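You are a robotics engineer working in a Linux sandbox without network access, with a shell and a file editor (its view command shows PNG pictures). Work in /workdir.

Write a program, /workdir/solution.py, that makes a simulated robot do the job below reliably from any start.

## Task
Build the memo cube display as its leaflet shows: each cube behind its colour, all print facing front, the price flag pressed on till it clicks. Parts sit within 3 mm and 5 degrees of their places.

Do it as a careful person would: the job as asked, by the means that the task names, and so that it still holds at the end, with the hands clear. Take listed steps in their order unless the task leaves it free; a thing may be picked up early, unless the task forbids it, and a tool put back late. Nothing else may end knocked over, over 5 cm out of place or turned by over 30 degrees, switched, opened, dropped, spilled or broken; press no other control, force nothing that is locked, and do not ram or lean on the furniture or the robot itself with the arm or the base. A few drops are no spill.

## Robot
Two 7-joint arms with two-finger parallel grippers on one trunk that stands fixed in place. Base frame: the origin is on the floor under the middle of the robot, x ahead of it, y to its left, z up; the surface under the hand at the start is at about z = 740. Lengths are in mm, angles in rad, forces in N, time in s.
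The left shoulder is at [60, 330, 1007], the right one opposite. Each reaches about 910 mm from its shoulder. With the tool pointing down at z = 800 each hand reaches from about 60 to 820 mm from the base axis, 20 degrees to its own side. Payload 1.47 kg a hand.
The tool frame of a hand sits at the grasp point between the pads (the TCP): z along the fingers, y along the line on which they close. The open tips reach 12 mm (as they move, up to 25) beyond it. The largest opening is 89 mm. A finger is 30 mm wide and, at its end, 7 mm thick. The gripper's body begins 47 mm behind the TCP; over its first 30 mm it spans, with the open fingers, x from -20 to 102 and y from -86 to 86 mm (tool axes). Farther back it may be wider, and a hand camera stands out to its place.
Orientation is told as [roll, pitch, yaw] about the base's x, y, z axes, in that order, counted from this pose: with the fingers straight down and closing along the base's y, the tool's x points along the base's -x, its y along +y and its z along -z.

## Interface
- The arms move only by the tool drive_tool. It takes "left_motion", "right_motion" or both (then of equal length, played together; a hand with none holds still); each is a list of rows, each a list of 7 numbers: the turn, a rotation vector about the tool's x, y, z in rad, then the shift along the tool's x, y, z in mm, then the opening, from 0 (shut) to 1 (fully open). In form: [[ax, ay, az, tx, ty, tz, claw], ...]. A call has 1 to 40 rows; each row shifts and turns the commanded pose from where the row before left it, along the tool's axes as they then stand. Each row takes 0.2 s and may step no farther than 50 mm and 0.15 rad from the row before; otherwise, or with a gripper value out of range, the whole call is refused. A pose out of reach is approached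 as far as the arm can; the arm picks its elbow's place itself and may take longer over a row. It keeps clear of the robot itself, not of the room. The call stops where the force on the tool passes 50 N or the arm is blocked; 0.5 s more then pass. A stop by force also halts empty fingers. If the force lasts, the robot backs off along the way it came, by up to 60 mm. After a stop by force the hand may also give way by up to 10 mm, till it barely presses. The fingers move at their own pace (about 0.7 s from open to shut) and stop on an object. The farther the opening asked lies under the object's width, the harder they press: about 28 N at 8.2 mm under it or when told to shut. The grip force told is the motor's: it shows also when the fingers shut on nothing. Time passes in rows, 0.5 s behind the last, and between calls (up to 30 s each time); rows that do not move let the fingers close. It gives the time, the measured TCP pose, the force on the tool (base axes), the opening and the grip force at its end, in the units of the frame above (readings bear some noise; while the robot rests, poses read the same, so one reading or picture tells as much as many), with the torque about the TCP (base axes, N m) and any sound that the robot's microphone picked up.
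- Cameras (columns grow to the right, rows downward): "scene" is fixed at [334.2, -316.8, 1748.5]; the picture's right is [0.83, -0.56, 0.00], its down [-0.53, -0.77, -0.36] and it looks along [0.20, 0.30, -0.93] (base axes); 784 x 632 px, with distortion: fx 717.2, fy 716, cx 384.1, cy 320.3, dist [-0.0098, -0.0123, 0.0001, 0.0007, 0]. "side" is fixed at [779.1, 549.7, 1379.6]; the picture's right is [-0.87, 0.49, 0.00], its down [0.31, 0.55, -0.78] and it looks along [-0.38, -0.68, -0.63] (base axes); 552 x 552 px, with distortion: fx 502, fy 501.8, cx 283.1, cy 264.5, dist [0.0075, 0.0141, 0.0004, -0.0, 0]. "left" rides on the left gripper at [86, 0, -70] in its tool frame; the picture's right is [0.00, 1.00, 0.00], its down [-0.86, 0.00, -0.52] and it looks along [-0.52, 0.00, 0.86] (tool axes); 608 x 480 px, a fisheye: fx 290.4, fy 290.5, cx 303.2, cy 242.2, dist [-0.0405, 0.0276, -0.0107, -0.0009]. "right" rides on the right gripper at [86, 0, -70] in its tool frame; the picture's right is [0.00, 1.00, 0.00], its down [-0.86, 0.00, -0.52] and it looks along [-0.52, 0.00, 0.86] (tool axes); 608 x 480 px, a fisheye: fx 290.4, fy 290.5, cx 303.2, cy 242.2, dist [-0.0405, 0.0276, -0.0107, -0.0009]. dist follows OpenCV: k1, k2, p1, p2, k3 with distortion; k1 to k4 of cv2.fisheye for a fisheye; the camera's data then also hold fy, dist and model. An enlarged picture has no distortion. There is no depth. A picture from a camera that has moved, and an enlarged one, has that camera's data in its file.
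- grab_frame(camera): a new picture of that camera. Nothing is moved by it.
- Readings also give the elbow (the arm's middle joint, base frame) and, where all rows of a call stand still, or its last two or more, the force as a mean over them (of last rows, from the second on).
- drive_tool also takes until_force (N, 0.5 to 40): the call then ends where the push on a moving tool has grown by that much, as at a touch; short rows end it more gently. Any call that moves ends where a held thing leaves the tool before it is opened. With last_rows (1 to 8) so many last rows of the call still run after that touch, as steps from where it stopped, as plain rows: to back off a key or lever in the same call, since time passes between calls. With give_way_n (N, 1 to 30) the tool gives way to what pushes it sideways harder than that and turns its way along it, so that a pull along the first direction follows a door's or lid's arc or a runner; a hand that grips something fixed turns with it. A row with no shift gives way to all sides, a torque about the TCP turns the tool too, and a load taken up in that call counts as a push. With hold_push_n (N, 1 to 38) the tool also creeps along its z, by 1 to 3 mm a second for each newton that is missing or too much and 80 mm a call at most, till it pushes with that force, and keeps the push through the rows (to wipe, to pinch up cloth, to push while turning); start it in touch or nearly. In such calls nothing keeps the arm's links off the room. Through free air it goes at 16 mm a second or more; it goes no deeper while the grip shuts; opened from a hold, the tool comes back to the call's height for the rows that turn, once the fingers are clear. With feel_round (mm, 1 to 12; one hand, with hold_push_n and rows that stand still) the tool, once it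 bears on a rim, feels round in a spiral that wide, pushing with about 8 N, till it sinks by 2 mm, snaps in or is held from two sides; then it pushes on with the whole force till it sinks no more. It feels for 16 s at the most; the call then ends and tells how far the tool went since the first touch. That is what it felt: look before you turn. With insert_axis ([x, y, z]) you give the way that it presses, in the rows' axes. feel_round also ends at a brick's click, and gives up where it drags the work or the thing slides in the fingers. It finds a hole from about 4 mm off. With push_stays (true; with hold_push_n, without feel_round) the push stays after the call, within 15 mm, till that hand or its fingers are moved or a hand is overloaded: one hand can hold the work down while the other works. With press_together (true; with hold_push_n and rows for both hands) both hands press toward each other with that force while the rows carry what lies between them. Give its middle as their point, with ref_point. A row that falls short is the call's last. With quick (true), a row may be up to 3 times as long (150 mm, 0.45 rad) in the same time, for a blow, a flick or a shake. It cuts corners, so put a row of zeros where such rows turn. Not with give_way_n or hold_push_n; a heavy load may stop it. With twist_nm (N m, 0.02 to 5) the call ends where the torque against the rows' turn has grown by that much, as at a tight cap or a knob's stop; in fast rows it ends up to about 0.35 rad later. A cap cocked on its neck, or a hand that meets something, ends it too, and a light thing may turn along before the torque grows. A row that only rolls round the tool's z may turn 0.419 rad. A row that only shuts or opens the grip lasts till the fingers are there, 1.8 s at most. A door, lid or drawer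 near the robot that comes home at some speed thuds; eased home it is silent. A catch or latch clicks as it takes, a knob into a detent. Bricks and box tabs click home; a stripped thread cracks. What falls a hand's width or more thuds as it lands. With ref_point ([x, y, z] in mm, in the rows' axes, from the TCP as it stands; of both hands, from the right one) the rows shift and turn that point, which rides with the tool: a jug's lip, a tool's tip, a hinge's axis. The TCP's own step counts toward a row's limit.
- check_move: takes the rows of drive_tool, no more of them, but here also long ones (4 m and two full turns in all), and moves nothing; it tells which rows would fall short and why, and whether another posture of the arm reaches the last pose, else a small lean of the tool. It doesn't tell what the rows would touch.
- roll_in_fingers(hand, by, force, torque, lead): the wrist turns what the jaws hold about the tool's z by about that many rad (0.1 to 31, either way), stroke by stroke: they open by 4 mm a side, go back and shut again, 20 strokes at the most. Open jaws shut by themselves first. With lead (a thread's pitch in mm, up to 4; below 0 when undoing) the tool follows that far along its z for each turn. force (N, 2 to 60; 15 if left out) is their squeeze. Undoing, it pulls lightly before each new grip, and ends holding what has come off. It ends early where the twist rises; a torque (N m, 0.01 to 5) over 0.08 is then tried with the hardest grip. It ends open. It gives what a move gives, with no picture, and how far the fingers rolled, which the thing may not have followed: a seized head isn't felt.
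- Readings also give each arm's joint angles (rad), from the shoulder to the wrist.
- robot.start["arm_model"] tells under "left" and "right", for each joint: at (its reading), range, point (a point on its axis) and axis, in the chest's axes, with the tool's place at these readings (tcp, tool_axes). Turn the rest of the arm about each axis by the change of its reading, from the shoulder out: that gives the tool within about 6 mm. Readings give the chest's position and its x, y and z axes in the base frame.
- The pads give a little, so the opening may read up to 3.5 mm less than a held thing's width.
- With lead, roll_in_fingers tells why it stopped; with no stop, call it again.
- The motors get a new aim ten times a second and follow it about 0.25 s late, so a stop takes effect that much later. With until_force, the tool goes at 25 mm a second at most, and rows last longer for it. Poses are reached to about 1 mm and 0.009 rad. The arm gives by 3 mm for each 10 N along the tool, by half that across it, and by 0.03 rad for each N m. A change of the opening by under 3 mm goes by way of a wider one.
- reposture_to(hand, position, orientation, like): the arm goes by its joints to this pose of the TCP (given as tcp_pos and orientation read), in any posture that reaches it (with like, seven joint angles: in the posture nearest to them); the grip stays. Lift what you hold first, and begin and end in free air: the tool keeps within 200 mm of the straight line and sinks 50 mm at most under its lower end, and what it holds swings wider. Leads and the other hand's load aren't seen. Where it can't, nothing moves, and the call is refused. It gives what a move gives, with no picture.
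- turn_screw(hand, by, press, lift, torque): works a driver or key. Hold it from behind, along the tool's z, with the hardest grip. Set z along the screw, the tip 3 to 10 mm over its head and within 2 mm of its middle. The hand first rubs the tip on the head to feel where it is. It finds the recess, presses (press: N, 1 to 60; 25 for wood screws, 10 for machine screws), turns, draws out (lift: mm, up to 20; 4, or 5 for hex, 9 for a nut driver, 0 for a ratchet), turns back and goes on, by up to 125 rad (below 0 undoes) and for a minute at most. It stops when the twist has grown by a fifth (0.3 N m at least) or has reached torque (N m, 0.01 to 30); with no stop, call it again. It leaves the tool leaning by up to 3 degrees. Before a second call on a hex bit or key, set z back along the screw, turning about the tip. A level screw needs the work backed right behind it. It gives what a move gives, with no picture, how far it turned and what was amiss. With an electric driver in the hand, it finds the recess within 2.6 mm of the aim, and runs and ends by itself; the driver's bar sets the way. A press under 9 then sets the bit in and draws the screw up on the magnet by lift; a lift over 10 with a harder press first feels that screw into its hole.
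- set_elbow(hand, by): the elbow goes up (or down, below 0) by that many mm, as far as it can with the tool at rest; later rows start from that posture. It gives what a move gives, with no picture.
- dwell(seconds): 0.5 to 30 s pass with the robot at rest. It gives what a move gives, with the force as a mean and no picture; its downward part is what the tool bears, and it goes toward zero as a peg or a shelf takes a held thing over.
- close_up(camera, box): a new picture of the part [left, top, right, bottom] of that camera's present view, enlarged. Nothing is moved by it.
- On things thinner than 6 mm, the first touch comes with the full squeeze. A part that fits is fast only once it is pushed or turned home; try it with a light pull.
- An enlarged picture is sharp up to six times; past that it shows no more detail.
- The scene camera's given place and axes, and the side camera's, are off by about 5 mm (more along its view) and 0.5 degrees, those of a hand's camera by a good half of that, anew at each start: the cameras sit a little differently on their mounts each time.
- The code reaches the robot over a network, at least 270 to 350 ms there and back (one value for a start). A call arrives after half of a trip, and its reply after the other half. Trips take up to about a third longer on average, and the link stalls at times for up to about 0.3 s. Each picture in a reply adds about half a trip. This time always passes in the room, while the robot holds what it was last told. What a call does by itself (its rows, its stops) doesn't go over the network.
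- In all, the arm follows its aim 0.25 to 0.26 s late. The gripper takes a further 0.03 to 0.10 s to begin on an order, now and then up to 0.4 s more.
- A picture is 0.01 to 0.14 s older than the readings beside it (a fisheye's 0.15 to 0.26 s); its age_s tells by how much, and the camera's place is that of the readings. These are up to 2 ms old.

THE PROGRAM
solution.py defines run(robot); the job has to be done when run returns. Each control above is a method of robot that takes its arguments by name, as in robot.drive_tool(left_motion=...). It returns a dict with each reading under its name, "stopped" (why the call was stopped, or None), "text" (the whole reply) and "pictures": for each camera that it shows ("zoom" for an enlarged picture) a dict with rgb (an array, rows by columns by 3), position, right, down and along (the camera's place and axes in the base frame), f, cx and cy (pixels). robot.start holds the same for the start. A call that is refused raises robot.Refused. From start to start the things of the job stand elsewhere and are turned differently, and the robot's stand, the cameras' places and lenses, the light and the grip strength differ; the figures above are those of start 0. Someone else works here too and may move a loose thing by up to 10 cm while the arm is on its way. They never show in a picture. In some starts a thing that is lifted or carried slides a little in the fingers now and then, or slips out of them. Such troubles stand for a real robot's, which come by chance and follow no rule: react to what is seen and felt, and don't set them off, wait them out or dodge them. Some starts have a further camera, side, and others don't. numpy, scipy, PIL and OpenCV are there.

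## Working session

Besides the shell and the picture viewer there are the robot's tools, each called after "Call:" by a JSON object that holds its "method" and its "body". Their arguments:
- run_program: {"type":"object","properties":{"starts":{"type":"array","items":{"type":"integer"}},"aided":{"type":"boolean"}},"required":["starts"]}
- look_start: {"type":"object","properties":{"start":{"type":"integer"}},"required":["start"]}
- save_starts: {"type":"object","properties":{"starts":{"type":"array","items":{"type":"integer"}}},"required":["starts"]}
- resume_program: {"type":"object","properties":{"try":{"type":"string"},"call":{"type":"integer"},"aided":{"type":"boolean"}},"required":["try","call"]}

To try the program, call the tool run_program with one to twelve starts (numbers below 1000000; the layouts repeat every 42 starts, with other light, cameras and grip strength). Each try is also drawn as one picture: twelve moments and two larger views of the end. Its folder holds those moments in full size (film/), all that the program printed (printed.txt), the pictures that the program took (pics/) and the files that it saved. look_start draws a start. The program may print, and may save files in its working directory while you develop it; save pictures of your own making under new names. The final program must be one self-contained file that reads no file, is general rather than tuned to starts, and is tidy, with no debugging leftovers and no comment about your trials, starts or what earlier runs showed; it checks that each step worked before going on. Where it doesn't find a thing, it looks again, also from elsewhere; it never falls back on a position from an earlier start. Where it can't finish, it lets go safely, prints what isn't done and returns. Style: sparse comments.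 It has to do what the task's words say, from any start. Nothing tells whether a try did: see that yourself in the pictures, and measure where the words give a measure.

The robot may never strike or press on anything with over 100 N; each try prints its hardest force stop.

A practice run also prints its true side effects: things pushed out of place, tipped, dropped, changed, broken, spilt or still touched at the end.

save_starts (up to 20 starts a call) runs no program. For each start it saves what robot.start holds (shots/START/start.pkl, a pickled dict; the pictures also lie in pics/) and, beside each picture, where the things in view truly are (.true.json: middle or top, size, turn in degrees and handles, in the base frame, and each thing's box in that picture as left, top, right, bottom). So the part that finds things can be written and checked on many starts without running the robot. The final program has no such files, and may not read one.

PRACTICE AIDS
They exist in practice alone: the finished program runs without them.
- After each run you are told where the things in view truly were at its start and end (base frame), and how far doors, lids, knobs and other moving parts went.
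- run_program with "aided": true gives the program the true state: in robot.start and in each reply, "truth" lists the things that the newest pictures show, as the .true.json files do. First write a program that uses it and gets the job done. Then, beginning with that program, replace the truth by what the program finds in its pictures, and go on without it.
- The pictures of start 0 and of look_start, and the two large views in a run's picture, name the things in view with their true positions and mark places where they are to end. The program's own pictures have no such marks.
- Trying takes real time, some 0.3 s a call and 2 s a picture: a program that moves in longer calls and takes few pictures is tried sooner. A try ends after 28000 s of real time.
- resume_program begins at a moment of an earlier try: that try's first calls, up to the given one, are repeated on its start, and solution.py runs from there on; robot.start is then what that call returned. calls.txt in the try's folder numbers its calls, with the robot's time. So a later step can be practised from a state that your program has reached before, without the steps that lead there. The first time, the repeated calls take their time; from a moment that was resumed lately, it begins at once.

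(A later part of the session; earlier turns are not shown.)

```bash
cd /workdir && ls && wc -l src/*.py && cat src/10_geom.py src/20_view.py
```

```text
dev
out
pics
runs
shots
solution.py
src
src_old1
src_old2
src_old3
start0
  240 src/10_geom.py
  258 src/20_view.py
  132 src/30_find.py
  240 src/40_rig.py
  626 src/50_job.py
 1496 total
"""Builds the memo cube display: dividers, fence, cubes, header board, price flag."""
import collections
import contextlib
import functools
import itertools

import cv2
import numpy as np
from numpy.linalg import inv
from scipy.spatial import ConvexHull
from scipy.spatial.transform import Rotation

PI = np.pi
UP = np.array([0.0, 0.0, 1.0])


# ---------------------------------------------------------------- poses

def pose(at=(0, 0, 0), turn=(0, 0, 0)):
    T = np.eye(4)
    T[:3, :3] = Rotation.from_rotvec(turn).as_matrix()
    T[:3, 3] = at
    return T


def shift(x=0.0, y=0.0, z=0.0):
    return pose((x, y, z))


def turn(x=0.0, y=0.0, z=0.0):
    return pose(turn=(x, y, z))


def apply(T, points):
    return np.asarray(points, float) @ T[:3, :3].T + T[:3, 3]


def rotvec(T):
    return Rotation.from_matrix(T[:3, :3]).as_rotvec()


def yaw_of(T):
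    return np.arctan2(T[1, 0], T[0, 0])


def norm(v):
    return np.linalg.norm(v, axis=-1)


def unit(v):
    return v / np.maximum(norm(v), 1e-9)[..., None]


def wrap(angle):
    return (angle + PI) % (2 * PI) - PI


def level(T):
    return pose(T[:3, 3], (0, 0, yaw_of(T)))


def between(A, B, share):
    D = inv(A) @ B
    return A @ pose(D[:3, 3] * share, rotvec(D) * share)


def grid(*axes):
    return np.stack(np.meshgrid(*axes, indexing='ij'), -1).astype(float)


def apart(A, B):
    """Distance and angle between two poses."""
    D = inv(A) @ B
    return norm(D[:3, 3]), norm(rotvec(D))


# ---------------------------------------------------------------- shapes

def box(x0, x1, y0, y1, z0, z1):
    return np.array(list(itertools.product((x0, x1), (y0, y1), (z0, z1))), float)


def slab(outline, half=1.5):
    """A plate in the x-z plane; a third number gives a corner's own half thickness."""
    return np.array([(p[0], side * (p[2] if len(p) > 2 else half), p[1])
                     for p in outline for side in (-1, 1)], float)


class Shape:
    """A union of convex pieces, with sample points on its edges and faces; the real edges may be off by `play`."""

    def __init__(self, name, pieces, colours=(), step=2.0, play=0.4):
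        self.name, self.pieces, self.colours, self.play = name, pieces, colours, play
        self.thickness = np.ptp(pieces[-1][:, 1])
        self.corners = np.vstack(pieces)
        self.low, self.high = self.corners.min(0), self.corners.max(0)
        self.middle, self.radius = (self.low + self.high) / 2, norm(self.high - self.low) / 2
        hulls = [ConvexHull(p) for p in pieces]
        planes = [np.unique(h.equations.round(6), axis=0) for h in hulls]
        self.planes = np.vstack(planes)
        self.first = np.cumsum([0] + [len(p) for p in planes[:-1]])
        edges = np.vstack([self._edge_samples(h, step) for h in hulls])
        edges = edges[(self.depths(edges[:, :3]) < 0.1).sum(1) == 1]
        self.points, self.tangents, self.normal_a, self.normal_b = np.split(edges, 4, axis=1)
        self.sharp = (self.normal_a * self.normal_b).sum(1) < 0.6
        faces = np.vstack([self._face_samples(h, 2.5 * step) for h in hulls])
        faces = faces[self.depths(faces[:, :3] + 0.2 * faces[:, 3:]).min(1) > 0]
        self.skin, self.skin_normals = faces[:, :3], faces[:, 3:]

    @staticmethod
    def _edge_samples(hull, step):
        rows = []
        for i, corners in enumerate(hull.simplices):
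            for k, j in enumerate(hull.neighbors[i]):
                a, b = hull.equations[i, :3], hull.equations[j, :3]
                if j > i and a @ b < 0.999:
                    p, q = hull.points[np.delete(corners, k)]
                    n = max(1, round(norm(q - p) / step))
                    rows += [[*(p + (q - p) * (m + 0.5) / n), *unit(q - p), *a, *b] for m in range(n)]
        return np.array(rows)

    @staticmethod
    def _face_samples(hull, step):
        rows, rng = [], np.random.default_rng(0)
        for corners, plane in zip(hull.points[hull.simplices], hull.equations):
            area = norm(np.cross(corners[1] - corners[0], corners[2] - corners[0])) / 2
            for weights in rng.dirichlet((1, 1, 1), int(area / step ** 2 + rng.random())):
                rows.append([*(weights @ corners), *plane[:3]])
        return np.array(rows).reshape(-1, 6)

    def depths(self, points):
        """How far each point lies outside each piece (negative inside)."""
        return np.maximum.reduceat(points @ self.planes[:, :3].T + self.planes[:, 3], self.first, axis=1)

    def hides(self, points, eye, grow=-0.05):
        """Which points this shape hides from the eye; both in the shape's frame."""
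        normals = self.planes[:, :3].astype(np.float32)
        start = points.astype(np.float32) @ normals.T + np.float32(self.planes[:, 3] - grow)
        change = np.float32(normals @ eye + self.planes[:, 3] - grow) - start
        at = -start / np.where(np.abs(change) < 1e-6, 1e-6, change)
        enter = np.maximum.reduceat(np.where(change < -1e-6, at, 0), self.first, axis=1)
        leave = np.minimum.reduceat(np.where(change < -1e-6, 1, at), self.first, axis=1)
        return (np.maximum(enter, 0) < np.minimum(leave, 1)).any(1)


# Each part's frame: origin under its middle, x to the right and y to the back as seen from its front.
TABLE = 740.0
PITCH, FLOOR, RIM, SLOT_FLOOR = 55.55, 11.0, 35.0, 8.0
FENCE_Y, BACK_Y, HEADER_Y, SLOT_Y = -37.5, 16.6, 42.45, (-46.8, 24.0)
TAB_X, HEADER_TOP = 65.0, 115.0


def make_base():
    end, wall, front, back, foot = 118.5, 109.85, -52.0, 52.5, 3.0
    pieces = [box(-end, end, front, back, foot, SLOT_FLOOR), box(-wall, wall, front, SLOT_Y[0], SLOT_FLOOR, FLOOR),
              box(-wall, wall, SLOT_Y[1], HEADER_Y - 2, SLOT_FLOOR, RIM),
              box(-wall, wall, HEADER_Y + 2, back, SLOT_FLOOR, RIM)]
    sides = [-wall, -PITCH - 2, -PITCH + 2, -2, 2, PITCH - 2, PITCH + 2, wall]
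    for x0, x1 in zip(sides[::2], sides[1::2]):
        pieces += [box(x0, x1, SLOT_Y[0], BACK_Y, SLOT_FLOOR, FLOOR), box(x0, x1, BACK_Y, SLOT_Y[1], SLOT_FLOOR, RIM)]
    for side in (-1, 1):
        pieces += [box(side * wall, side * end, front, FENCE_Y - 2, SLOT_FLOOR, RIM),
                   box(side * wall, side * end, FENCE_Y + 2, back, SLOT_FLOOR, RIM),
                   box(side * 114.2, side * end, FENCE_Y - 2, FENCE_Y + 2, SLOT_FLOOR, RIM),
                   box(side * 100.5, side * wall, HEADER_Y - 2, HEADER_Y + 2, SLOT_FLOOR, RIM)]
    return Shape('base', pieces, ('white', 'grey'), 3.0)


def make_divider():
    """Its x runs from the back end to the notched front end."""
    return Shape('divider', [
        slab([(-33.7, 0, 0.6), (33.7, 0, 0.6), (35, 2), (35, 15), (-35, 15), (-35, 2)]),
        slab([(-35, 15), (24.5, 15), (24.5, 29), (22.5, 33), (-35, 33)]),
        slab([(28.5, 15), (35, 15), (35, 33), (30.5, 33), (28.5, 29)])], ('dark', 'grey'), 1.5)


def make_fence():
    sides = [-113.5, -PITCH - 2, -PITCH + 2, -2, 2, PITCH - 2, PITCH + 2, 113.5]
    pieces = [box(-113.5, 113.5, -1.5, 1.5, 12, 24)]
    for x0, x1 in zip(sides[::2], sides[1::2]):
        pieces.append(slab([(x0 + 1.6, 0), (x1 - 1.6, 0), (x1, 3), (x1, 12), (x0, 12), (x0, 3)]))
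    return Shape('fence', pieces, ('dark', 'grey'))


def make_header():
    tab = slab([(-10, 0), (10, 0), (10, 7), (8.2, 10, 0.6), (-8.2, 10, 0.6), (-10, 7)]) + (TAB_X, 0, HEADER_TOP)
    board = slab([(-98.5, 0, 0.6), (98.5, 0, 0.6), (100, 2), (100, HEADER_TOP), (-100, HEADER_TOP), (-100, 2)])
    return Shape('header', [board, tab], ('teal',), 2.5)


def make_flag():
    angles = np.linspace(-1.16, PI + 1.16, 24)
    return Shape('flag', [box(-16, 16, -9, 9, 0, 18),
                          slab([(24 * np.cos(a), 40 + 24 * np.sin(a)) for a in angles], 1.2)], ('orange',), 1.5)


BASE, DIVIDER, FENCE, HEADER, FLAG = make_base(), make_divider(), make_fence(), make_header(), make_flag()
COLOURS = ('yellow', 'blue', 'green', 'pink')
CUBES = {c: Shape(c + ' cube', [box(-25.3, 25.3, -25.3, 25.3, 0.2, 49.8)], (c,)) for c in COLOURS}
# The piece of its holder that hides a plate's foot, in the plate's frame.
HOLDERS = {shape: Shape('holder', [box(-half, half, side * 2, side * 19, -6, top) for side in (-1, 1)], step=6.0)
           for shape, half, top in ((DIVIDER, 27.5, 10), (FENCE, 85, 12), (HEADER, 85, 12))}
BAYS = (-83.45, -27.8, 27.8, 83.45)
SIGN = Shape('sign', HEADER.pieces + [piece + (TAB_X, 0, HEADER_TOP) for piece in FLAG.pieces])

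# Where a part shows which way it faces: the notch, the patches, the lettering.
MARKS = {DIVIDER: grid(np.arange(21, 32, 0.4), [-1.6, 1.6], range(22, 27)),
         FENCE: grid(range(-108, 109, 2), [-1.6], [15, 17, 19]),
         HEADER: grid(range(-70, 71, 2), [-1.6], range(82, 104, 3)),
         FLAG: grid(np.arange(-15, 15, 0.7), [-1.6], range(34, 47))}
MARKS = {shape: points.reshape(-1, 3) for shape, points in MARKS.items()}


def fingertip(width):
    """How far the tips reach beyond the TCP at this opening."""
    return np.sqrt(55.0 ** 2 - (width / 2 - 8.5) ** 2) - 29.6


@functools.lru_cache(None)
def hand_shape(width):
    """The gripper in its tool frame; the pads come first, the hand camera last."""
    tip, gap = fingertip(width), width / 2
    swing = gap * 0.8
    pads, links = [], []
    for side in (-1, 1):
        pads.append(box(-16, 16, side * gap, side * (gap + 6), tip - 42, tip))
        links += [box(-8.5, 8.5, side * (gap + 6), side * (gap + 13), tip - 44, tip - 8),
                  np.array([(x, side * y, z) for x in (-12, 12) for y, z in
                            [(gap + 1, tip - 42), (gap + 14, tip - 36), (gap + 23, tip - 51), (53 + swing, tip - 57 - swing / 3),
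                             (53 + swing, tip - 66 - swing / 3), (45, -85), (8, -60)]])]
    body = [np.vstack([box(-20, 22, -53, 53, -47, -47), box(-22, 37, -53, 53, -125, -125)]),
            box(-46, -20, -20, 20, -118, -78), box(-45, 45, -45, 45, -290, -125),
            np.vstack([box(72, 102, -15, 15, -90, -58), box(25, 35, -6, 6, -118, -106)])]
    return Shape('hand', pads + links + body, step=2.5)


@functools.lru_cache(None)
def fingers_shape(width):
    """The gripper as its own camera sees it."""
    return Shape('fingers', hand_shape(width).pieces[:7], step=20.0)


# ---------------------------------------------------------------- pictures

# Against the table's wood: log red/green, log blue/green, and the range of the log brightness.
TINTS = {'wood': [(0, 0, -0.5, 0.4), (0.07, -0.08, -0.8, 0.2), (-0.06, 0.08, 0, 0.4)],
         'white': [(-0.22, 0.3, 0.2, 1.2)],
         'grey': [(-0.22, 0.3, -0.3, 0)],
         'dark': [(-0.2, 0.27, -3, -0.5), (-0.1, 0.13, -3, -0.8)],
         'yellow': [(-0.16, -0.33, -0.4, 0.6), (-0.17, -0.12, 0.25, 0.8)],
         'blue': [(-0.55, 0.41, -0.2, 0.7)],
         'green': [(-0.39, 0.03, -0.3, 0.7)],
         'pink': [(0.22, 0.31, -0.3, 0.7), (0.02, 0.31, 0.4, 0.9)],
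         'orange': [(0.45, -0.25, -0.9, 0.4), (0.3, -0.02, -0.6, 0.5), (0.5, -0.55, -0.9, 0.2)],
         'teal': [(-0.8, 0.26, -1.4, 0.1), (-0.5, 0.22, -1.2, -0.3)],
         'other': [(-0.6, 1.1, -1.5, 0.3), (1.0, 0.3, -1.5, 0.2), (0.6, 0.25, -1.5, -0.1), (-0.9, -0.3, -1.5, 0)]}


class Camera:
    """What a camera's pictures share: the lens, the correction of its place and how the wood looks."""

    def __init__(self, name, picture):
        self.name, self.lens, self.mount = name, picture, np.eye(4)
        view = View(picture, self)
        table = grid(range(300, 760, 12), range(-460, 300, 12), [TABLE]).reshape(-1, 3)
        self.wood = np.median(np.log(sample(view.smooth(1), view.project(table[view.sees(table)])) + 4), axis=0)


class View:
    def __init__(self, picture, camera):
        self.camera = camera
        self.rgb = np.asarray(picture['rgb'])
        self.height, self.width = self.rgb.shape[:2]
        self.stated = np.eye(4)
        axes = np.column_stack([picture['right'], picture['down'], picture['along']])
        self.stated[:3, :3] = Rotation.from_matrix(axes).as_matrix()
        self.stated[:3, 3] = picture['position']
        self.focal = np.array([picture['f'], picture.get('fy', picture['f'])], float)
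        self.centre = np.array([picture['cx'], picture['cy']], float)
        self.model, self.dist = picture.get('model'), np.array(picture.get('dist', ()), float)
        self.blockers = []
        self._smooth = {}

    @property
    def pose(self):
        return self.stated @ self.camera.mount

    @property
    def eye(self):
        return self.pose[:3, 3]

    def pixels(self, local):
        side = np.maximum(norm(local[..., :2]), 1e-9)[..., None]
        if self.model == 'fisheye':
            angle = np.arctan2(side, local[..., 2:])
            flat = local[..., :2] / side * angle * np.polyval([*self.dist[::-1], 1], np.minimum(angle, 1.4) ** 2)
        else:
            flat = local[..., :2] / np.maximum(local[..., 2:], 1e-3)
            if self.model:
                r2 = np.minimum((flat ** 2).sum(-1, keepdims=True), 1.5)
                flat = flat * (1 + self.dist[0] * r2 + self.dist[1] * r2 ** 2)
        return flat * self.focal + self.centre

    def project(self, points):
        return self.pixels(apply(inv(self.pose), points))

    def rays(self, pixels):
        flat = (np.asarray(pixels, float) - self.centre) / self.focal
        size = np.maximum(norm(flat), 1e-9)[..., None]
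        ideal = size.copy()
        if self.model:
            terms = [*self.dist[::-1], 1] if self.model == 'fisheye' else [self.dist[1], self.dist[0], 1]
            for _ in range(5):
                ideal = size / np.polyval(terms, np.minimum(ideal, 1.4) ** 2)
        angle = ideal if self.model == 'fisheye' else np.arctan(ideal)
        return np.concatenate([flat / size * np.sin(angle), np.cos(angle)], -1) @ self.pose[:3, :3].T

    def on_level(self, pixels, z):
        rays = self.rays(pixels)
        return self.eye + rays * ((z - self.eye[2]) / np.minimum(rays[..., 2], -1e-3))[..., None]

    def inside(self, pixels, margin=3):
        ok = ((pixels >= margin) & (pixels < np.array([self.width, self.height]) - 1 - margin)).all(-1)
        if self.model == 'fisheye':
            ok &= norm((pixels - self.centre) / self.focal) < 1.0
        return ok

    def scale(self, point):
        """Pixels to the millimetre at that point."""
        across = self.pose[:3, 0]
        return norm(self.project(point + across) - self.project(point))

    def smooth(self, sigma):
        sigma = round(2 * sigma) / 2
        if sigma not in self._smooth:
            self._smooth[sigma] = cv2.GaussianBlur(self.rgb.astype(np.float32), (0, 0), sigma)
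        return self._smooth[sigma]

    def tints(self):
        d = np.log(self.smooth(1) + 4) - self.camera.wood
        red, blue, light = d[..., 0] - d[..., 1], d[..., 2] - d[..., 1], d.mean(-1)
        return np.argmin([np.min([(red - r) ** 2 + (blue - b) ** 2 + 0.3 * (light - light.clip(low, high)) ** 2
                                  for r, b, low, high in kinds], axis=0) for kinds in TINTS.values()], axis=0)

    def mask(self, colours):
        return np.isin(self.tints, [list(TINTS).index(c) for c in colours]).astype(np.float32)

    def shows(self, colours, points):
        """How far each point lies on one of these colours, 0 to 1."""
        return sample(self.mask(colours), self.project(points))

    def sees(self, points, others=(), margin=-0.05):
        """Which points lie in the picture and are hidden neither by a hand nor by the other things."""
        ok, sight = self.inside(self.project(points)), unit(points - self.eye)
        for shape, T, grow in self.blockers + [(s, T, margin) for s, T in others]:
            toward = apply(T, shape.middle) - self.eye
            near = ok & (norm(np.cross(sight, toward)) < shape.radius + 2 * grow)
            if near.any():
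                ok[near] = ~shape.hides(apply(inv(T), points[near]), apply(inv(T), self.eye), grow)
        return ok


def sample(image, pixels):
    flat = np.asarray(pixels, np.float32).reshape(-1, 2)
    rows = len(flat) // 1024 + 1
    grid = np.zeros((rows * 1024, 2), np.float32)
    grid[:len(flat)] = flat
    out = cv2.remap(image, grid.reshape(rows, 1024, 2), None, cv2.INTER_LINEAR, borderMode=cv2.BORDER_REPLICATE)
    return out.reshape(rows * 1024, *image.shape[2:])[:len(flat)].reshape(*np.shape(pixels)[:-1], *image.shape[2:])


class Outline:
    """The edges of a posed shape that one view shows."""

    def __init__(self, view, shape, T, others=()):
        self.view = view
        sight = unit(apply(inv(T), view.eye) - shape.points)
        a, b = (shape.normal_a * sight).sum(1), (shape.normal_b * sight).sum(1)
        rim = a * b <= 0
        ok = (rim | shape.sharp) & (np.maximum(a, b) > 0.02) & (np.abs((shape.tangents * sight).sum(1)) < 0.97)
        ok[ok] = view.sees(apply(T, shape.points[ok]), [(shape, T), *others])
        self.points, self.rim, self.count = shape.points[ok], rim[ok], int(ok.sum())
        world = apply(T, self.points)
        self.pixels = view.project(world)
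        self.along = unit(view.project(world + 0.1 * shape.tangents[ok] @ T[:3, :3].T) - self.pixels)
        self.across = self.along[:, ::-1] * [1, -1]
        outward = view.project(world + 0.1 * (shape.normal_a + shape.normal_b)[ok] @ T[:3, :3].T) - self.pixels
        self.across *= np.where((outward * self.across).sum(1) < 0, -1, 1)[:, None]
        self.scale = view.scale(apply(T, shape.middle))

    def strength(self, offsets, sigma):
        """How strong an edge the picture has at these offsets across each sample."""
        at = self.pixels[:, None] + offsets[:, None] * self.across[:, None]
        image, step = self.view.smooth(sigma), 0.8 * sigma * self.across[:, None]
        slope = sum(sample(image, at + step + t * self.along[:, None]) - sample(image, at - step + t * self.along[:, None])
                    for t in (-2, 0, 2))
        level = sample(self.view.smooth(5), self.pixels).mean(-1) + 20
        return np.sqrt((slope ** 2).mean(-1)) / (3 * level[:, None])

    def backed(self, offsets, colours):
        """Whether these colours lie just inside the silhouette, with each sample moved by these offsets."""
        at = self.pixels[:, None] + (offsets[:, None] - 3) * self.across[:, None]
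        return np.maximum(sample(self.view.mask(colours), at), ~self.rim[:, None])

    def match(self, reach):
        """For each sample, the offset (px) to the likeliest edge within reach (mm), and its weight."""
        reach = max(reach * self.scale, 2.0)
        offsets = np.arange(-np.ceil(reach) - 1, np.ceil(reach) + 1.1, 0.5)
        g = self.strength(offsets, 1.0)
        left, mid, right = g[:, :-2], g[:, 1:-1], g[:, 2:]
        merit = np.where((mid >= left) & (mid > right) & (mid > 0.025),
                         mid / (mid + 0.15) * np.exp(-(offsets[1:-1] / reach) ** 2), 0)
        rows, best = np.arange(self.count), merit.argmax(1)
        l, m, r = left[rows, best], mid[rows, best], right[rows, best]
        found = offsets[1:-1][best] + 0.25 * (l - r) / np.minimum(l - 2 * m + r, -1e-6)
        valid = merit[rows, best] > 0
        return np.where(valid, found, 0), valid * m / (m + 0.08)


def nudge(values):
    """A small motion: three shifts in mm, three turns in hundredths of a radian."""
    return pose(values[:3], np.asarray(values[3:]) / 100)


def slopes(outline, place, count):
    """How the samples move across their edges (px) with each number that `place` takes."""
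    at = [outline.view.pixels(apply(place(step), outline.points)) for step in np.eye(count + 1, count) * 0.01]
    return np.array([((p - at[-1]) * outline.across).sum(1) / 0.01 for p in at[:-1]]).T


def search(shape, T, views, span, others=(), frame=None):
    """The pose within +-span (a nudge in `frame`, at most three of it free) that best meets the pictures' edges."""
    frame = T if frame is None else frame
    held = inv(frame) @ T
    outlines = [o for o in (Outline(v, shape, T, others) for v in views) if o.count > 10]
    if not outlines:
        return T
    lever = norm(apply(held, shape.corners)).max() / 100
    fine = max(0.7, 1 / max(o.scale for o in outlines), max(span[:3]) / 14)
    steps = [np.linspace(-s, s, 2 * min(14, int(np.ceil(s * (lever if i > 2 else 1) / fine))) + 1)
             for i, s in enumerate(span)]
    tries = grid(*steps).reshape(-1, 6).astype(np.float32)
    score = np.zeros(len(tries))
    for o in outlines:
        some = slice(None, None, 1 + o.count // 350)
        J = slopes(o, lambda x: inv(o.view.pose) @ frame @ nudge(x) @ held, 6)[some].astype(np.float32)
        moves = np.rint(J @ tries.T).astype(int)
        most = min(np.abs(moves).max(), 300)
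        offsets = np.arange(-most, most + 1.0)
        g = o.strength(offsets, float(np.clip(0.45 * fine * o.scale, 1, 3)))[some]
        g = g / (g + 0.2)
        if shape is HEADER:
            g *= 0.3 + 0.7 * o.backed(offsets, shape.colours)[some]
        score += np.take_along_axis(g, np.clip(moves + most, 0, 2 * most), 1).sum(0) * some.step
    score *= 1 - 0.03 * ((tries / np.maximum(span, 1e-6)) ** 2).sum(1)
    return frame @ nudge(tries[score.argmax()]) @ held


def fit(shape, T, views, slack, others=(), frame=None, reach=2.0, cameras=()):
    """Fits the shape's edges; slack is the spread allowed to each number of a nudge in `frame`.

    The mounts of the named cameras are fitted along. Returns the pose and the share of its edges that were found.
    """
    frame = T if frame is None else frame
    held = inv(frame) @ T
    before = [c.mount for c in cameras]
    stiffness = np.diag(1 / np.maximum([*slack, *[4, 4, 4, 0.8, 0.8, 0.8] * len(cameras)], 1e-3) ** 2)
    x, support = np.zeros(len(stiffness)), 0.0

    def mount(camera, x):
        if camera not in cameras:
            return camera.mount
        i = cameras.index(camera)
        return before[i] @ nudge(x[6 + 6 * i:12 + 6 * i])

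    for now in np.geomspace(reach, 1.75 * shape.play, 5 if reach <= 2 else 9):
        rows = []
        for view in views:
            o = Outline(view, shape, T, others)
            if o.count > 5:
                J = slopes(o, lambda d: inv(view.stated @ mount(view.camera, x + d)) @ frame @ nudge((x + d)[:6]) @ held,
                           len(x))
                rows.append(np.column_stack([J, *o.match(now), np.full((o.count, 2), (o.scale, min(1, 100 / o.count)))]))
        if not rows:
            return T, 0.0
        rows = np.vstack(rows)
        J, (offset, weight, scale, share) = rows[:, :-4], rows[:, -4:].T
        step = np.zeros(len(x))
        for _ in range(5):
            w = share * weight / (1 + ((offset - J @ step) / np.maximum(0.45 * now * scale, 0.8)) ** 2) ** 2
            step = np.linalg.solve((J.T * w) @ J + stiffness, (J.T * w) @ offset - stiffness @ x)
        x += step
        T = frame @ nudge(x[:6]) @ held
        for camera in cameras:
            camera.mount = mount(camera, x)
        support = np.mean((weight > 0.3) & (np.abs(offset - J @ step) < np.maximum(shape.play * scale, 0.8)))
    return T, support
```

```bash
cd /workdir && cat src/30_find.py src/40_rig.py
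```

```text
# ---------------------------------------------------------------- finding things

CELL = 2.0
WORKPLACE = np.array([(250, -580), (830, 470)])


def silhouette(shape, T, eye):
    """The outline that a posed shape covers on the table, as seen from the eye."""
    corners = apply(T, shape.corners)
    if corners[:, 2].min() > TABLE + 4:
        corners[:, 2] = corners[:, 2].clip(TABLE + 18)
    sight = corners - eye
    flat = eye[:2] + sight[:, :2] * ((TABLE - eye[2]) / np.minimum(sight[:, 2], -40))[:, None]
    return cv2.convexHull(flat.astype(np.float32))[:, 0]


def locate(view, shape, rest, others=(), near=None, radius=130.0):
    """Where the view may show this shape, lying as `rest` up to a turn about the vertical: (score, pose), best first."""
    size = 2 * shape.radius
    low, high = WORKPLACE if near is None else (near[:2] - radius, near[:2] + radius)
    origin = np.floor(low - 1.5 * size)
    table = grid(*[np.arange(a, b + 1.5 * size, CELL) for a, b in zip(origin, high)], [TABLE])[:, :, 0]
    coarse = table[::3, ::3]
    seen = view.sees(coarse.reshape(-1, 3), others, 3.0).reshape(coarse.shape[:2]).astype(np.float32)
    seen = cv2.erode(cv2.resize(seen, table.shape[1::-1]), np.ones((3, 3)))
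    wood = view.shows(['wood'], table)
    beyond = cv2.blur((1 - wood) * view.inside(view.project(table)), (85, 85)) > 0.8
    beyond = cv2.dilate(beyond.astype(np.uint8), np.ones((61, 61))) * (cv2.blur(wood, (25, 25)) < 0.7)
    own = view.shows(shape.colours, table) * seen * (1 - beyond)
    inner = cv2.dilate(0.6 * own + (0.4 - 1.4 * wood) * seen * (1 - beyond), np.ones((2, 2)))
    maps = np.dstack([inner, wood * seen - own + 0.4 * (1 - seen)]).astype(np.float32)
    rest = shift(*-apply(rest, shape.middle) * (1, 1, 0)) @ rest
    gain = 1 - (apply(rest, shape.middle)[2] - TABLE) / (view.eye[2] - TABLE)

    def match(at, yaw, slack):
        T = shift(*at) @ turn(z=yaw) @ rest
        outline = (silhouette(shape, T, view.eye) - origin) / CELL
        first, last = np.floor(outline.min(0)).astype(int) - 5, np.ceil(outline.max(0)).astype(int) + 6
        if (first < slack).any() or (last + slack > maps.shape[:2]).any():
            return -1.0, at, yaw
        mask = np.zeros(last - first, np.uint8)
        cv2.fillConvexPoly(mask, np.rint((outline - first)[:, ::-1] * 16).astype(np.int32), 1, cv2.LINE_8, 4)
        away = cv2.distanceTransform(1 - mask, cv2.DIST_L2, 3)
        ring = (away > 1.2) & (away < 4)
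        template = np.dstack([mask / mask.sum(), ring / ring.sum()]).astype(np.float32) / 2
        window = maps[first[0] - slack:last[0] + slack, first[1] - slack:last[1] + slack]
        _, score, _, (column, row) = cv2.minMaxLoc(cv2.matchTemplate(window, template, cv2.TM_CCORR))
        return score, at + (np.array([row, column]) - slack) * CELL * gain, yaw

    by_wood = cv2.blur(wood * seen, (int(size * 0.6) // 2 + 8,) * 2) > 0.15
    spots = view.eye[:2] + (table[(own > 0.5) & by_wood][:, :2] - view.eye[:2]) * gain
    spots = spots[((spots > low) & (spots < high)).all(1)]
    step = 30 + size / 8
    cells, counts = np.unique(np.rint(spots / step), axis=0, return_counts=True)
    turns = np.linspace(0, PI, int(size / 5), endpoint=False)
    rough = [max((match(cell * step, yaw, int(step / CELL * 0.8)) for yaw in turns), key=lambda m: m[0])
             for cell in cells[counts >= 3]]
    found = []
    for score, at, yaw in sorted(rough, key=lambda m: -m[0])[:12]:
        for span in (turns[1], turns[1] / 3):
            score, at, yaw = max((match(at, yaw + d, 4) for d in np.linspace(-span, span, 7)), key=lambda m: m[0])
        found.append((score, shift(*at) @ turn(z=yaw) @ rest))
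    found.sort(key=lambda f: -f[0])
    return [(score, T) for i, (score, T) in enumerate(found)
            if all(norm(T[:2, 3] - U[:2, 3]) > 22 for _, U in found[:i])]


def colours_at(views, shape, T, points, others):
    """The log colours, against the wood, of these points of a posed shape, from the view that shows most of them."""
    world = apply(T, points)
    square = [abs(unit(apply(inv(T), view.eye) - shape.middle)[1]) for view in views]
    seen = [view.sees(world, [(shape, T), *others]) & (cos > 0.22) for cos, view in zip(square, views)]
    best = np.argmax([some.sum() * cos ** 2 for some, cos in zip(seen, square)])
    view = views[best]
    return np.log(sample(view.smooth(1), view.project(world))[seen[best]] + 4) - view.camera.wood


def label_ink(views, cube, T, others):
    """How much ink lies where the label's bold line belongs, for each quarter turn of the cube."""
    spots = grid(np.linspace(-22, 22, 111), np.linspace(-22, 22, 111), [50.1])[:, :, 0]
    ink = np.zeros(spots.shape[:2])
    for view in views:
        world = apply(T, spots)
        light = np.log(sample(view.smooth(0.5), view.project(world)).max(-1) + 4)
        seen = view.sees(world.reshape(-1, 3), [(cube, T), *others]).reshape(ink.shape)
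        ink += cv2.morphologyEx(light, cv2.MORPH_BLACKHAT, np.ones((9, 9))) * seen / len(views)
    return [np.rot90(ink, -quarters)[15:96, 58:73].mean() for quarters in range(4)]


def facing(shape, T, views, others):
    """The pose turned so that the print (or the notch) lies where the shape has it."""
    if shape in CUBES.values():
        scores = label_ink(views, shape, T, others)
    else:
        seen = [colours_at(views, shape, U, MARKS[shape], others) for U in (T, T @ turn(z=PI))]
        scores = [marks.std(0).max() if len(marks) > len(MARKS[shape]) / 5 else 0.2 for marks in seen]
    dbg('facing', shape.name, np.round(scores, 2))
    return T @ turn(z=2 * PI * np.argmax(scores) / len(scores))


def patch_colours(T, views, others):
    """The colours on the fence, from left to right; None if they aren't plain to see."""
    misses = []
    for x in BAYS:
        seen = colours_at(views, FENCE, T, grid(np.arange(x - 14, x + 14), [-1.6], [15, 16.5, 18]).reshape(-1, 3), others)
        if len(seen) < 10:
            return None
        red, green, blue = np.median(seen, axis=0)
        misses.append([np.hypot(red - green - TINTS[c][0][0], blue - green - TINTS[c][0][1]) for c in COLOURS])
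    order = min(itertools.permutations(range(4)), key=lambda p: np.choose(p, np.transpose(misses)).sum())
    dbg('patches', order, np.round(np.array(misses, float), 2).tolist())
    return [COLOURS[i] for i in order] if np.choose(order, np.transpose(misses)).mean() < 0.3 else None


class FreeSpace:
    """What the pictures prove of the room between the known things."""

    def __init__(self, views, known):
        self.maps = []
        for view in views:
            spots = view.on_level(grid(range(0, view.height, 3), range(0, view.width, 3))[..., ::-1], TABLE)
            flat = spots.reshape(-1, 3)
            explained = (view.sees(flat) & ~view.sees(flat, known, 4.0)).reshape(spots.shape[:2]).astype(np.uint8)
            free = cv2.resize(explained, (view.width, view.height), interpolation=cv2.INTER_NEAREST) | (view.tints == 0)
            self.maps.append((view, cv2.distanceTransform(free, cv2.DIST_L2, 3)))

    def room(self, points):
        """The least distance that each point can have from anything unknown."""
        return np.max([sample(away, view.project(points)) * view.inside(view.project(points))
                       * norm(points - view.eye) / view.focal[0] for view, away in self.maps], axis=0)


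# ---------------------------------------------------------------- the robot

DOWN = np.diag([-1.0, 1.0, -1.0, 1.0])
OPEN, HIGH, CAMERA_AT = 89.0, 945.0, (86.2, 0.0, -70.0)


class Trouble(Exception):
    """A step did not work."""


def tool_at(at, yaw=0.0, lean=0.0):
    """The tool pointing down, its camera looking toward `yaw` and raised by `lean`."""
    return shift(*at) @ turn(z=yaw) @ turn(y=-lean) @ DOWN


def heading(tool):
    return np.arctan2(-tool[0, 1], tool[1, 1])


def raised(T, by):
    return shift(z=by) @ T


def at_least(T, height):
    return raised(T, max(0.0, height - T[2, 3]))


class Rig:
    """The robot's readings, cameras and arms."""

    def __init__(self, robot):
        self.robot, self.readings, self.snaps = robot, dict(robot.start), 0
        self.cameras = {name: Camera(name, picture) for name, picture in robot.start['pictures'].items()}
        self.arms = {side: Arm(self, side) for side in ('left', 'right')}

    def call(self, name, **arguments):
        try:
            reply = getattr(self.robot, name)(**arguments)
        except self.robot.Refused as refusal:
            raise Trouble(f'{name} was refused: {refusal}')
        self.readings.update(reply)
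        self.snaps += any(line.startswith('heard') and 'snap' in line for line in reply['text'].splitlines())
        dbg('  sound', sound(self)) if sound(self) else None
        return reply

    def view(self, picture, camera):
        view = View(picture, self.cameras[camera])
        if camera in self.arms:
            view.stated[:3, 3] += self.arms[camera].camera_bias
        for arm in self.arms.values():
            own = arm.side == camera
            shape = (fingers_shape if own else hand_shape)(round(arm.width))
            view.blockers.append((shape, arm.pose, 1.0 if own else 3.0))
        return view

    def preview(self, camera, tool=None):
        """A view with no picture: what the camera has in sight, a hand's from that pose of its tool."""
        view = View(self.cameras[camera].lens, self.cameras[camera])
        if camera in self.arms:
            arm = self.arms[camera]
            tool = arm.pose if tool is None else tool
            view.stated, view.blockers = tool @ arm.camera, [(fingers_shape(round(arm.opening)), tool, 4.0)]
        return view

    def look(self, camera):
        return self.view(self.call('grab_frame', camera=camera)['pictures'][camera], camera)

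    def zoom(self, camera, points, margin=12.0):
        """An enlarged picture that holds these points, as far as the camera shows them."""
        blank = self.preview(camera)
        size, reach = np.array([blank.width, blank.height]), 0.78 * blank.focal[0] if camera in self.arms else np.inf
        pixels = np.clip(np.clip(blank.project(points), size / 2 - reach, size / 2 + reach), 0, size)
        half = np.ptp(pixels, axis=0) / 2 + margin * blank.scale(np.mean(points, axis=0))
        half = np.minimum(np.maximum(half, max(half.max() * 0.6, size[0] / 12)), size / 2)
        middle = np.clip((pixels.min(0) + pixels.max(0)) / 2, half, size - half)
        part = [int(v) for v in (*(middle - half), *(middle + half))]
        return self.view(self.call('close_up', camera=camera, box=part)['pictures']['zoom'], camera)


class Arm:
    """One arm; the biases make its readings, its camera's and those of the other arm agree."""

    def __init__(self, rig, side):
        self.rig, self.side, self.bias, self.camera_bias = rig, side, np.zeros(3), np.zeros(3)
        self.sign = 1 if side == 'left' else -1
        self.shoulder = np.array(rig.readings['chest position']) + rig.readings['arm_model'][side]['point'][0]
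        self.camera = inv(self.pose) @ View(rig.cameras[side].lens, None).stated
        self.camera[:3, 3] = CAMERA_AT
        self.aim, self.opening, self.load = self.pose, OPEN, None
        self.home = tool_at((300, self.sign * 520, 1080), self.sign * 1.2)

    def reading(self, name):
        return np.array(self.rig.readings[f'{self.side}_{name}'], float)

    @property
    def pose(self):
        T = shift(*self.reading('tcp_pos') + self.bias)
        T[:3, :3] = Rotation.from_euler('xyz', self.reading('orientation')).as_matrix()
        return T @ DOWN

    @property
    def width(self):
        return float(np.clip(self.reading('width'), 0, OPEN))

    def rebias(self, by):
        self.bias, self.camera_bias, self.aim = self.bias + by, self.camera_bias + by, shift(*by) @ self.aim

    def wrist(self, tool):
        return apply(tool, (0, 0, -247)) - self.shoulder

    def spare_reach(self, tool):
        wrist = self.wrist(tool)
        return 645 - np.hypot(norm(wrist[:2]) - 76 * max(-tool[2, 2], 0), wrist[2])

    def within_reach(self, tool):
        """The pose, drawn toward the shoulder as far as it has to be."""
        while self.spare_reach(tool) < 12:
            tool = shift(*unit(self.wrist(tool)[:2]) * -4) @ tool
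        return tool

    def last_joint(self, tool):
        """Where the last joint would stand with the tool there, and the tool's turn on the way."""
        now = self.reading('joint angles')[6]
        forearm = self.wrist(self.aim) + self.shoulder - self.reading('elbow')
        bearings = [np.arctan2(v[1], v[0]) for v in (forearm, self.wrist(tool))]
        swing = wrap(bearings[1] - bearings[0])
        joint = wrap(now + self.sign * (heading(tool) - heading(self.aim) - swing) + 0.1) - 0.1
        return joint, self.sign * (joint - now) + swing

    def strain(self, tool):
        return 12 * max(0, abs(self.last_joint(tool)[0]) - 2.75) + max(0, 25 - self.spare_reach(tool)) / 5

    def drive(self, poses, **options):
        """One call through these poses, a row each; tells why it was stopped, if it was."""
        rows, last = [], self.aim
        for T in poses:
            step, last = inv(last) @ T, T
            rows.append([float(v) for v in (*rotvec(step), *step[:3, 3], np.clip(self.opening / OPEN, 0, 1))])
        stopped = self.rig.call('drive_tool', **{f'{self.side}_motion': rows}, **options)['stopped']
        if stopped and 'until_force' in options:
            way = (last - self.aim)[:3, 3]
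            last = between(self.aim, last, way @ (self.pose - self.aim)[:3, 3] / (way @ way))
        elif stopped or 'hold_push_n' in options:
            last = self.pose
        distance, angle = apart(last, self.pose)
        self.aim = self.pose if distance > 5 + 0.8 * norm(self.reading('ft_force')) or angle > 0.05 else last
        if self.load and self.width < self.load.thickness - 2 - self.load.thickness / 15:
            name, self.load = self.load.name, None
            dbg('LOST', name, self.pose[:3, 3].round(), self.width, tail(self.rig))
            raise Trouble(f'the {name} slipped out of the fingers')
        return stopped

    @staticmethod
    def path(start, goal, step, spin=None):
        """Even steps from start to goal; spin is the turn about the vertical on the way."""
        if spin is None:
            spin = wrap(heading(goal) - heading(start))
        rest = rotvec(inv(turn(z=spin) @ start) @ goal)
        way = goal[:3, 3] - start[:3, 3]
        count = max(1, int(np.ceil(max(norm(way) / step, (abs(spin) + norm(rest)) / 0.14))))
        poses = [turn(z=spin * t) @ start @ turn(*(rest * t)) for t in np.arange(1, count + 1) / count]
        for i, T in enumerate(poses):
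            T[:3, 3] = start[:3, 3] + way * (i + 1) / count
        return poses

    def follow(self, poses, **options):
        """Drives through the poses; tells whether the tool got to the last."""
        for i in range(0, len(poses), 40):
            if self.drive(poses[i:i + 40], **options):
                return False
        distance, angle = apart(poses[-1], self.pose)
        return distance < 10 and angle < 0.05

    def line(self, goal, step=30.0, **options):
        return self.follow(self.path(self.aim, goal, step), **options)

    def feel(self, goal, step):
        """Goes to the goal so slowly that a touch can stop it."""
        if not self.line(goal, step, until_force=4):
            raise Trouble(f'the {self.side} hand met something')

    def travel(self, goal, height=HIGH):
        """Goes up to that height, over to the goal and down; wide turns are made away from the table's back."""
        for attempt in range(4):
            if self.aim[2, 3] > HIGH - 80:
                self.raise_elbow()
            joint, spin = self.last_joint(goal)
            if attempt == 2 and abs(joint) > 2.6:
                spin -= self.sign * np.sign(joint) * 2 * PI
            stops = [at_least(T, height) for T in (self.aim, self.aim, goal, goal)]
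            if abs(spin) > 0.6:
                stops[1:3] = [shift(x=min(0, 540 - T[0, 3])) @ T for T in stops[1:3]]
            poses, last = [], self.aim
            for i, T in enumerate([*map(self.within_reach, stops), goal]):
                if max(apart(last, T)) > 0.01 or i == 2:
                    poses += self.path(last, T, 45.0, spin if i == 2 else None)
                    last = T
            if self.follow(poses + [goal]):
                dbg('  at', self.side[0], goal[:3, 3].round(), round(joint, 2), self.reading('joint angles'), quiet=True)
                return
            dbg('travel short', self.side, goal[:3, 3].round(), apart(goal, self.pose), round(joint, 2), self.reading('joint angles'), self.rig.readings['stopped'])
            if self.rig.readings['stopped']:
                break
        raise Trouble(f'the {self.side} hand did not get to {goal[:3, 3].round()}')

    def park(self):
        if apart(self.pose, self.home)[0] > 20:
            self.travel(self.home, HIGH + 40)

    def raise_elbow(self):
        """Brings the elbow back over the line from the shoulder to the wrist."""
        aside = unit(np.cross(self.wrist(self.aim), UP)) @ (self.reading('elbow') - self.shoulder)
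        if abs(aside) > 70:
            with contextlib.suppress(Trouble):
                self.rig.call('set_elbow', hand=self.side, by=300.0)
                self.aim = self.pose
                dbg('  elbow', round(aside), self.reading('joint angles'), quiet=True)

    def settle(self, goal, points):
        """Moves to the goal so that these points (tool frame) stand over their places."""
        self.follow(self.path(self.aim, goal, 15.0) + [goal])
        for gain in (0.8, 0.5, 0.3):
            want, now = apply(goal, points).mean(0), apply(self.pose, points).mean(0)
            twist = rotvec(goal @ inv(self.pose))
            dbg('  settle', (want - now).round(2), (twist * 1000).round(1), quiet=True)
            if norm(want - now) < 0.8 and norm(twist) < 0.009 or norm(self.reading('ft_force')) > 8:
                break
            self.line(pose(now + gain * (want - now), gain * twist) @ shift(*-now) @ self.aim)

    def grip(self, opening):
        self.opening = opening
        self.drive([self.aim])

    def watching(self, point, yaw, slope, distance):
        """The tool pose whose camera looks at the point, toward `yaw` and down by `slope`."""
        tool = tool_at((0, 0, 0), yaw, np.arctan2(self.camera[2, 2], -self.camera[0, 2]) - slope)
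        tool[:3, 3] = point - apply(tool @ self.camera, (0, 0, distance))
        return tool
```

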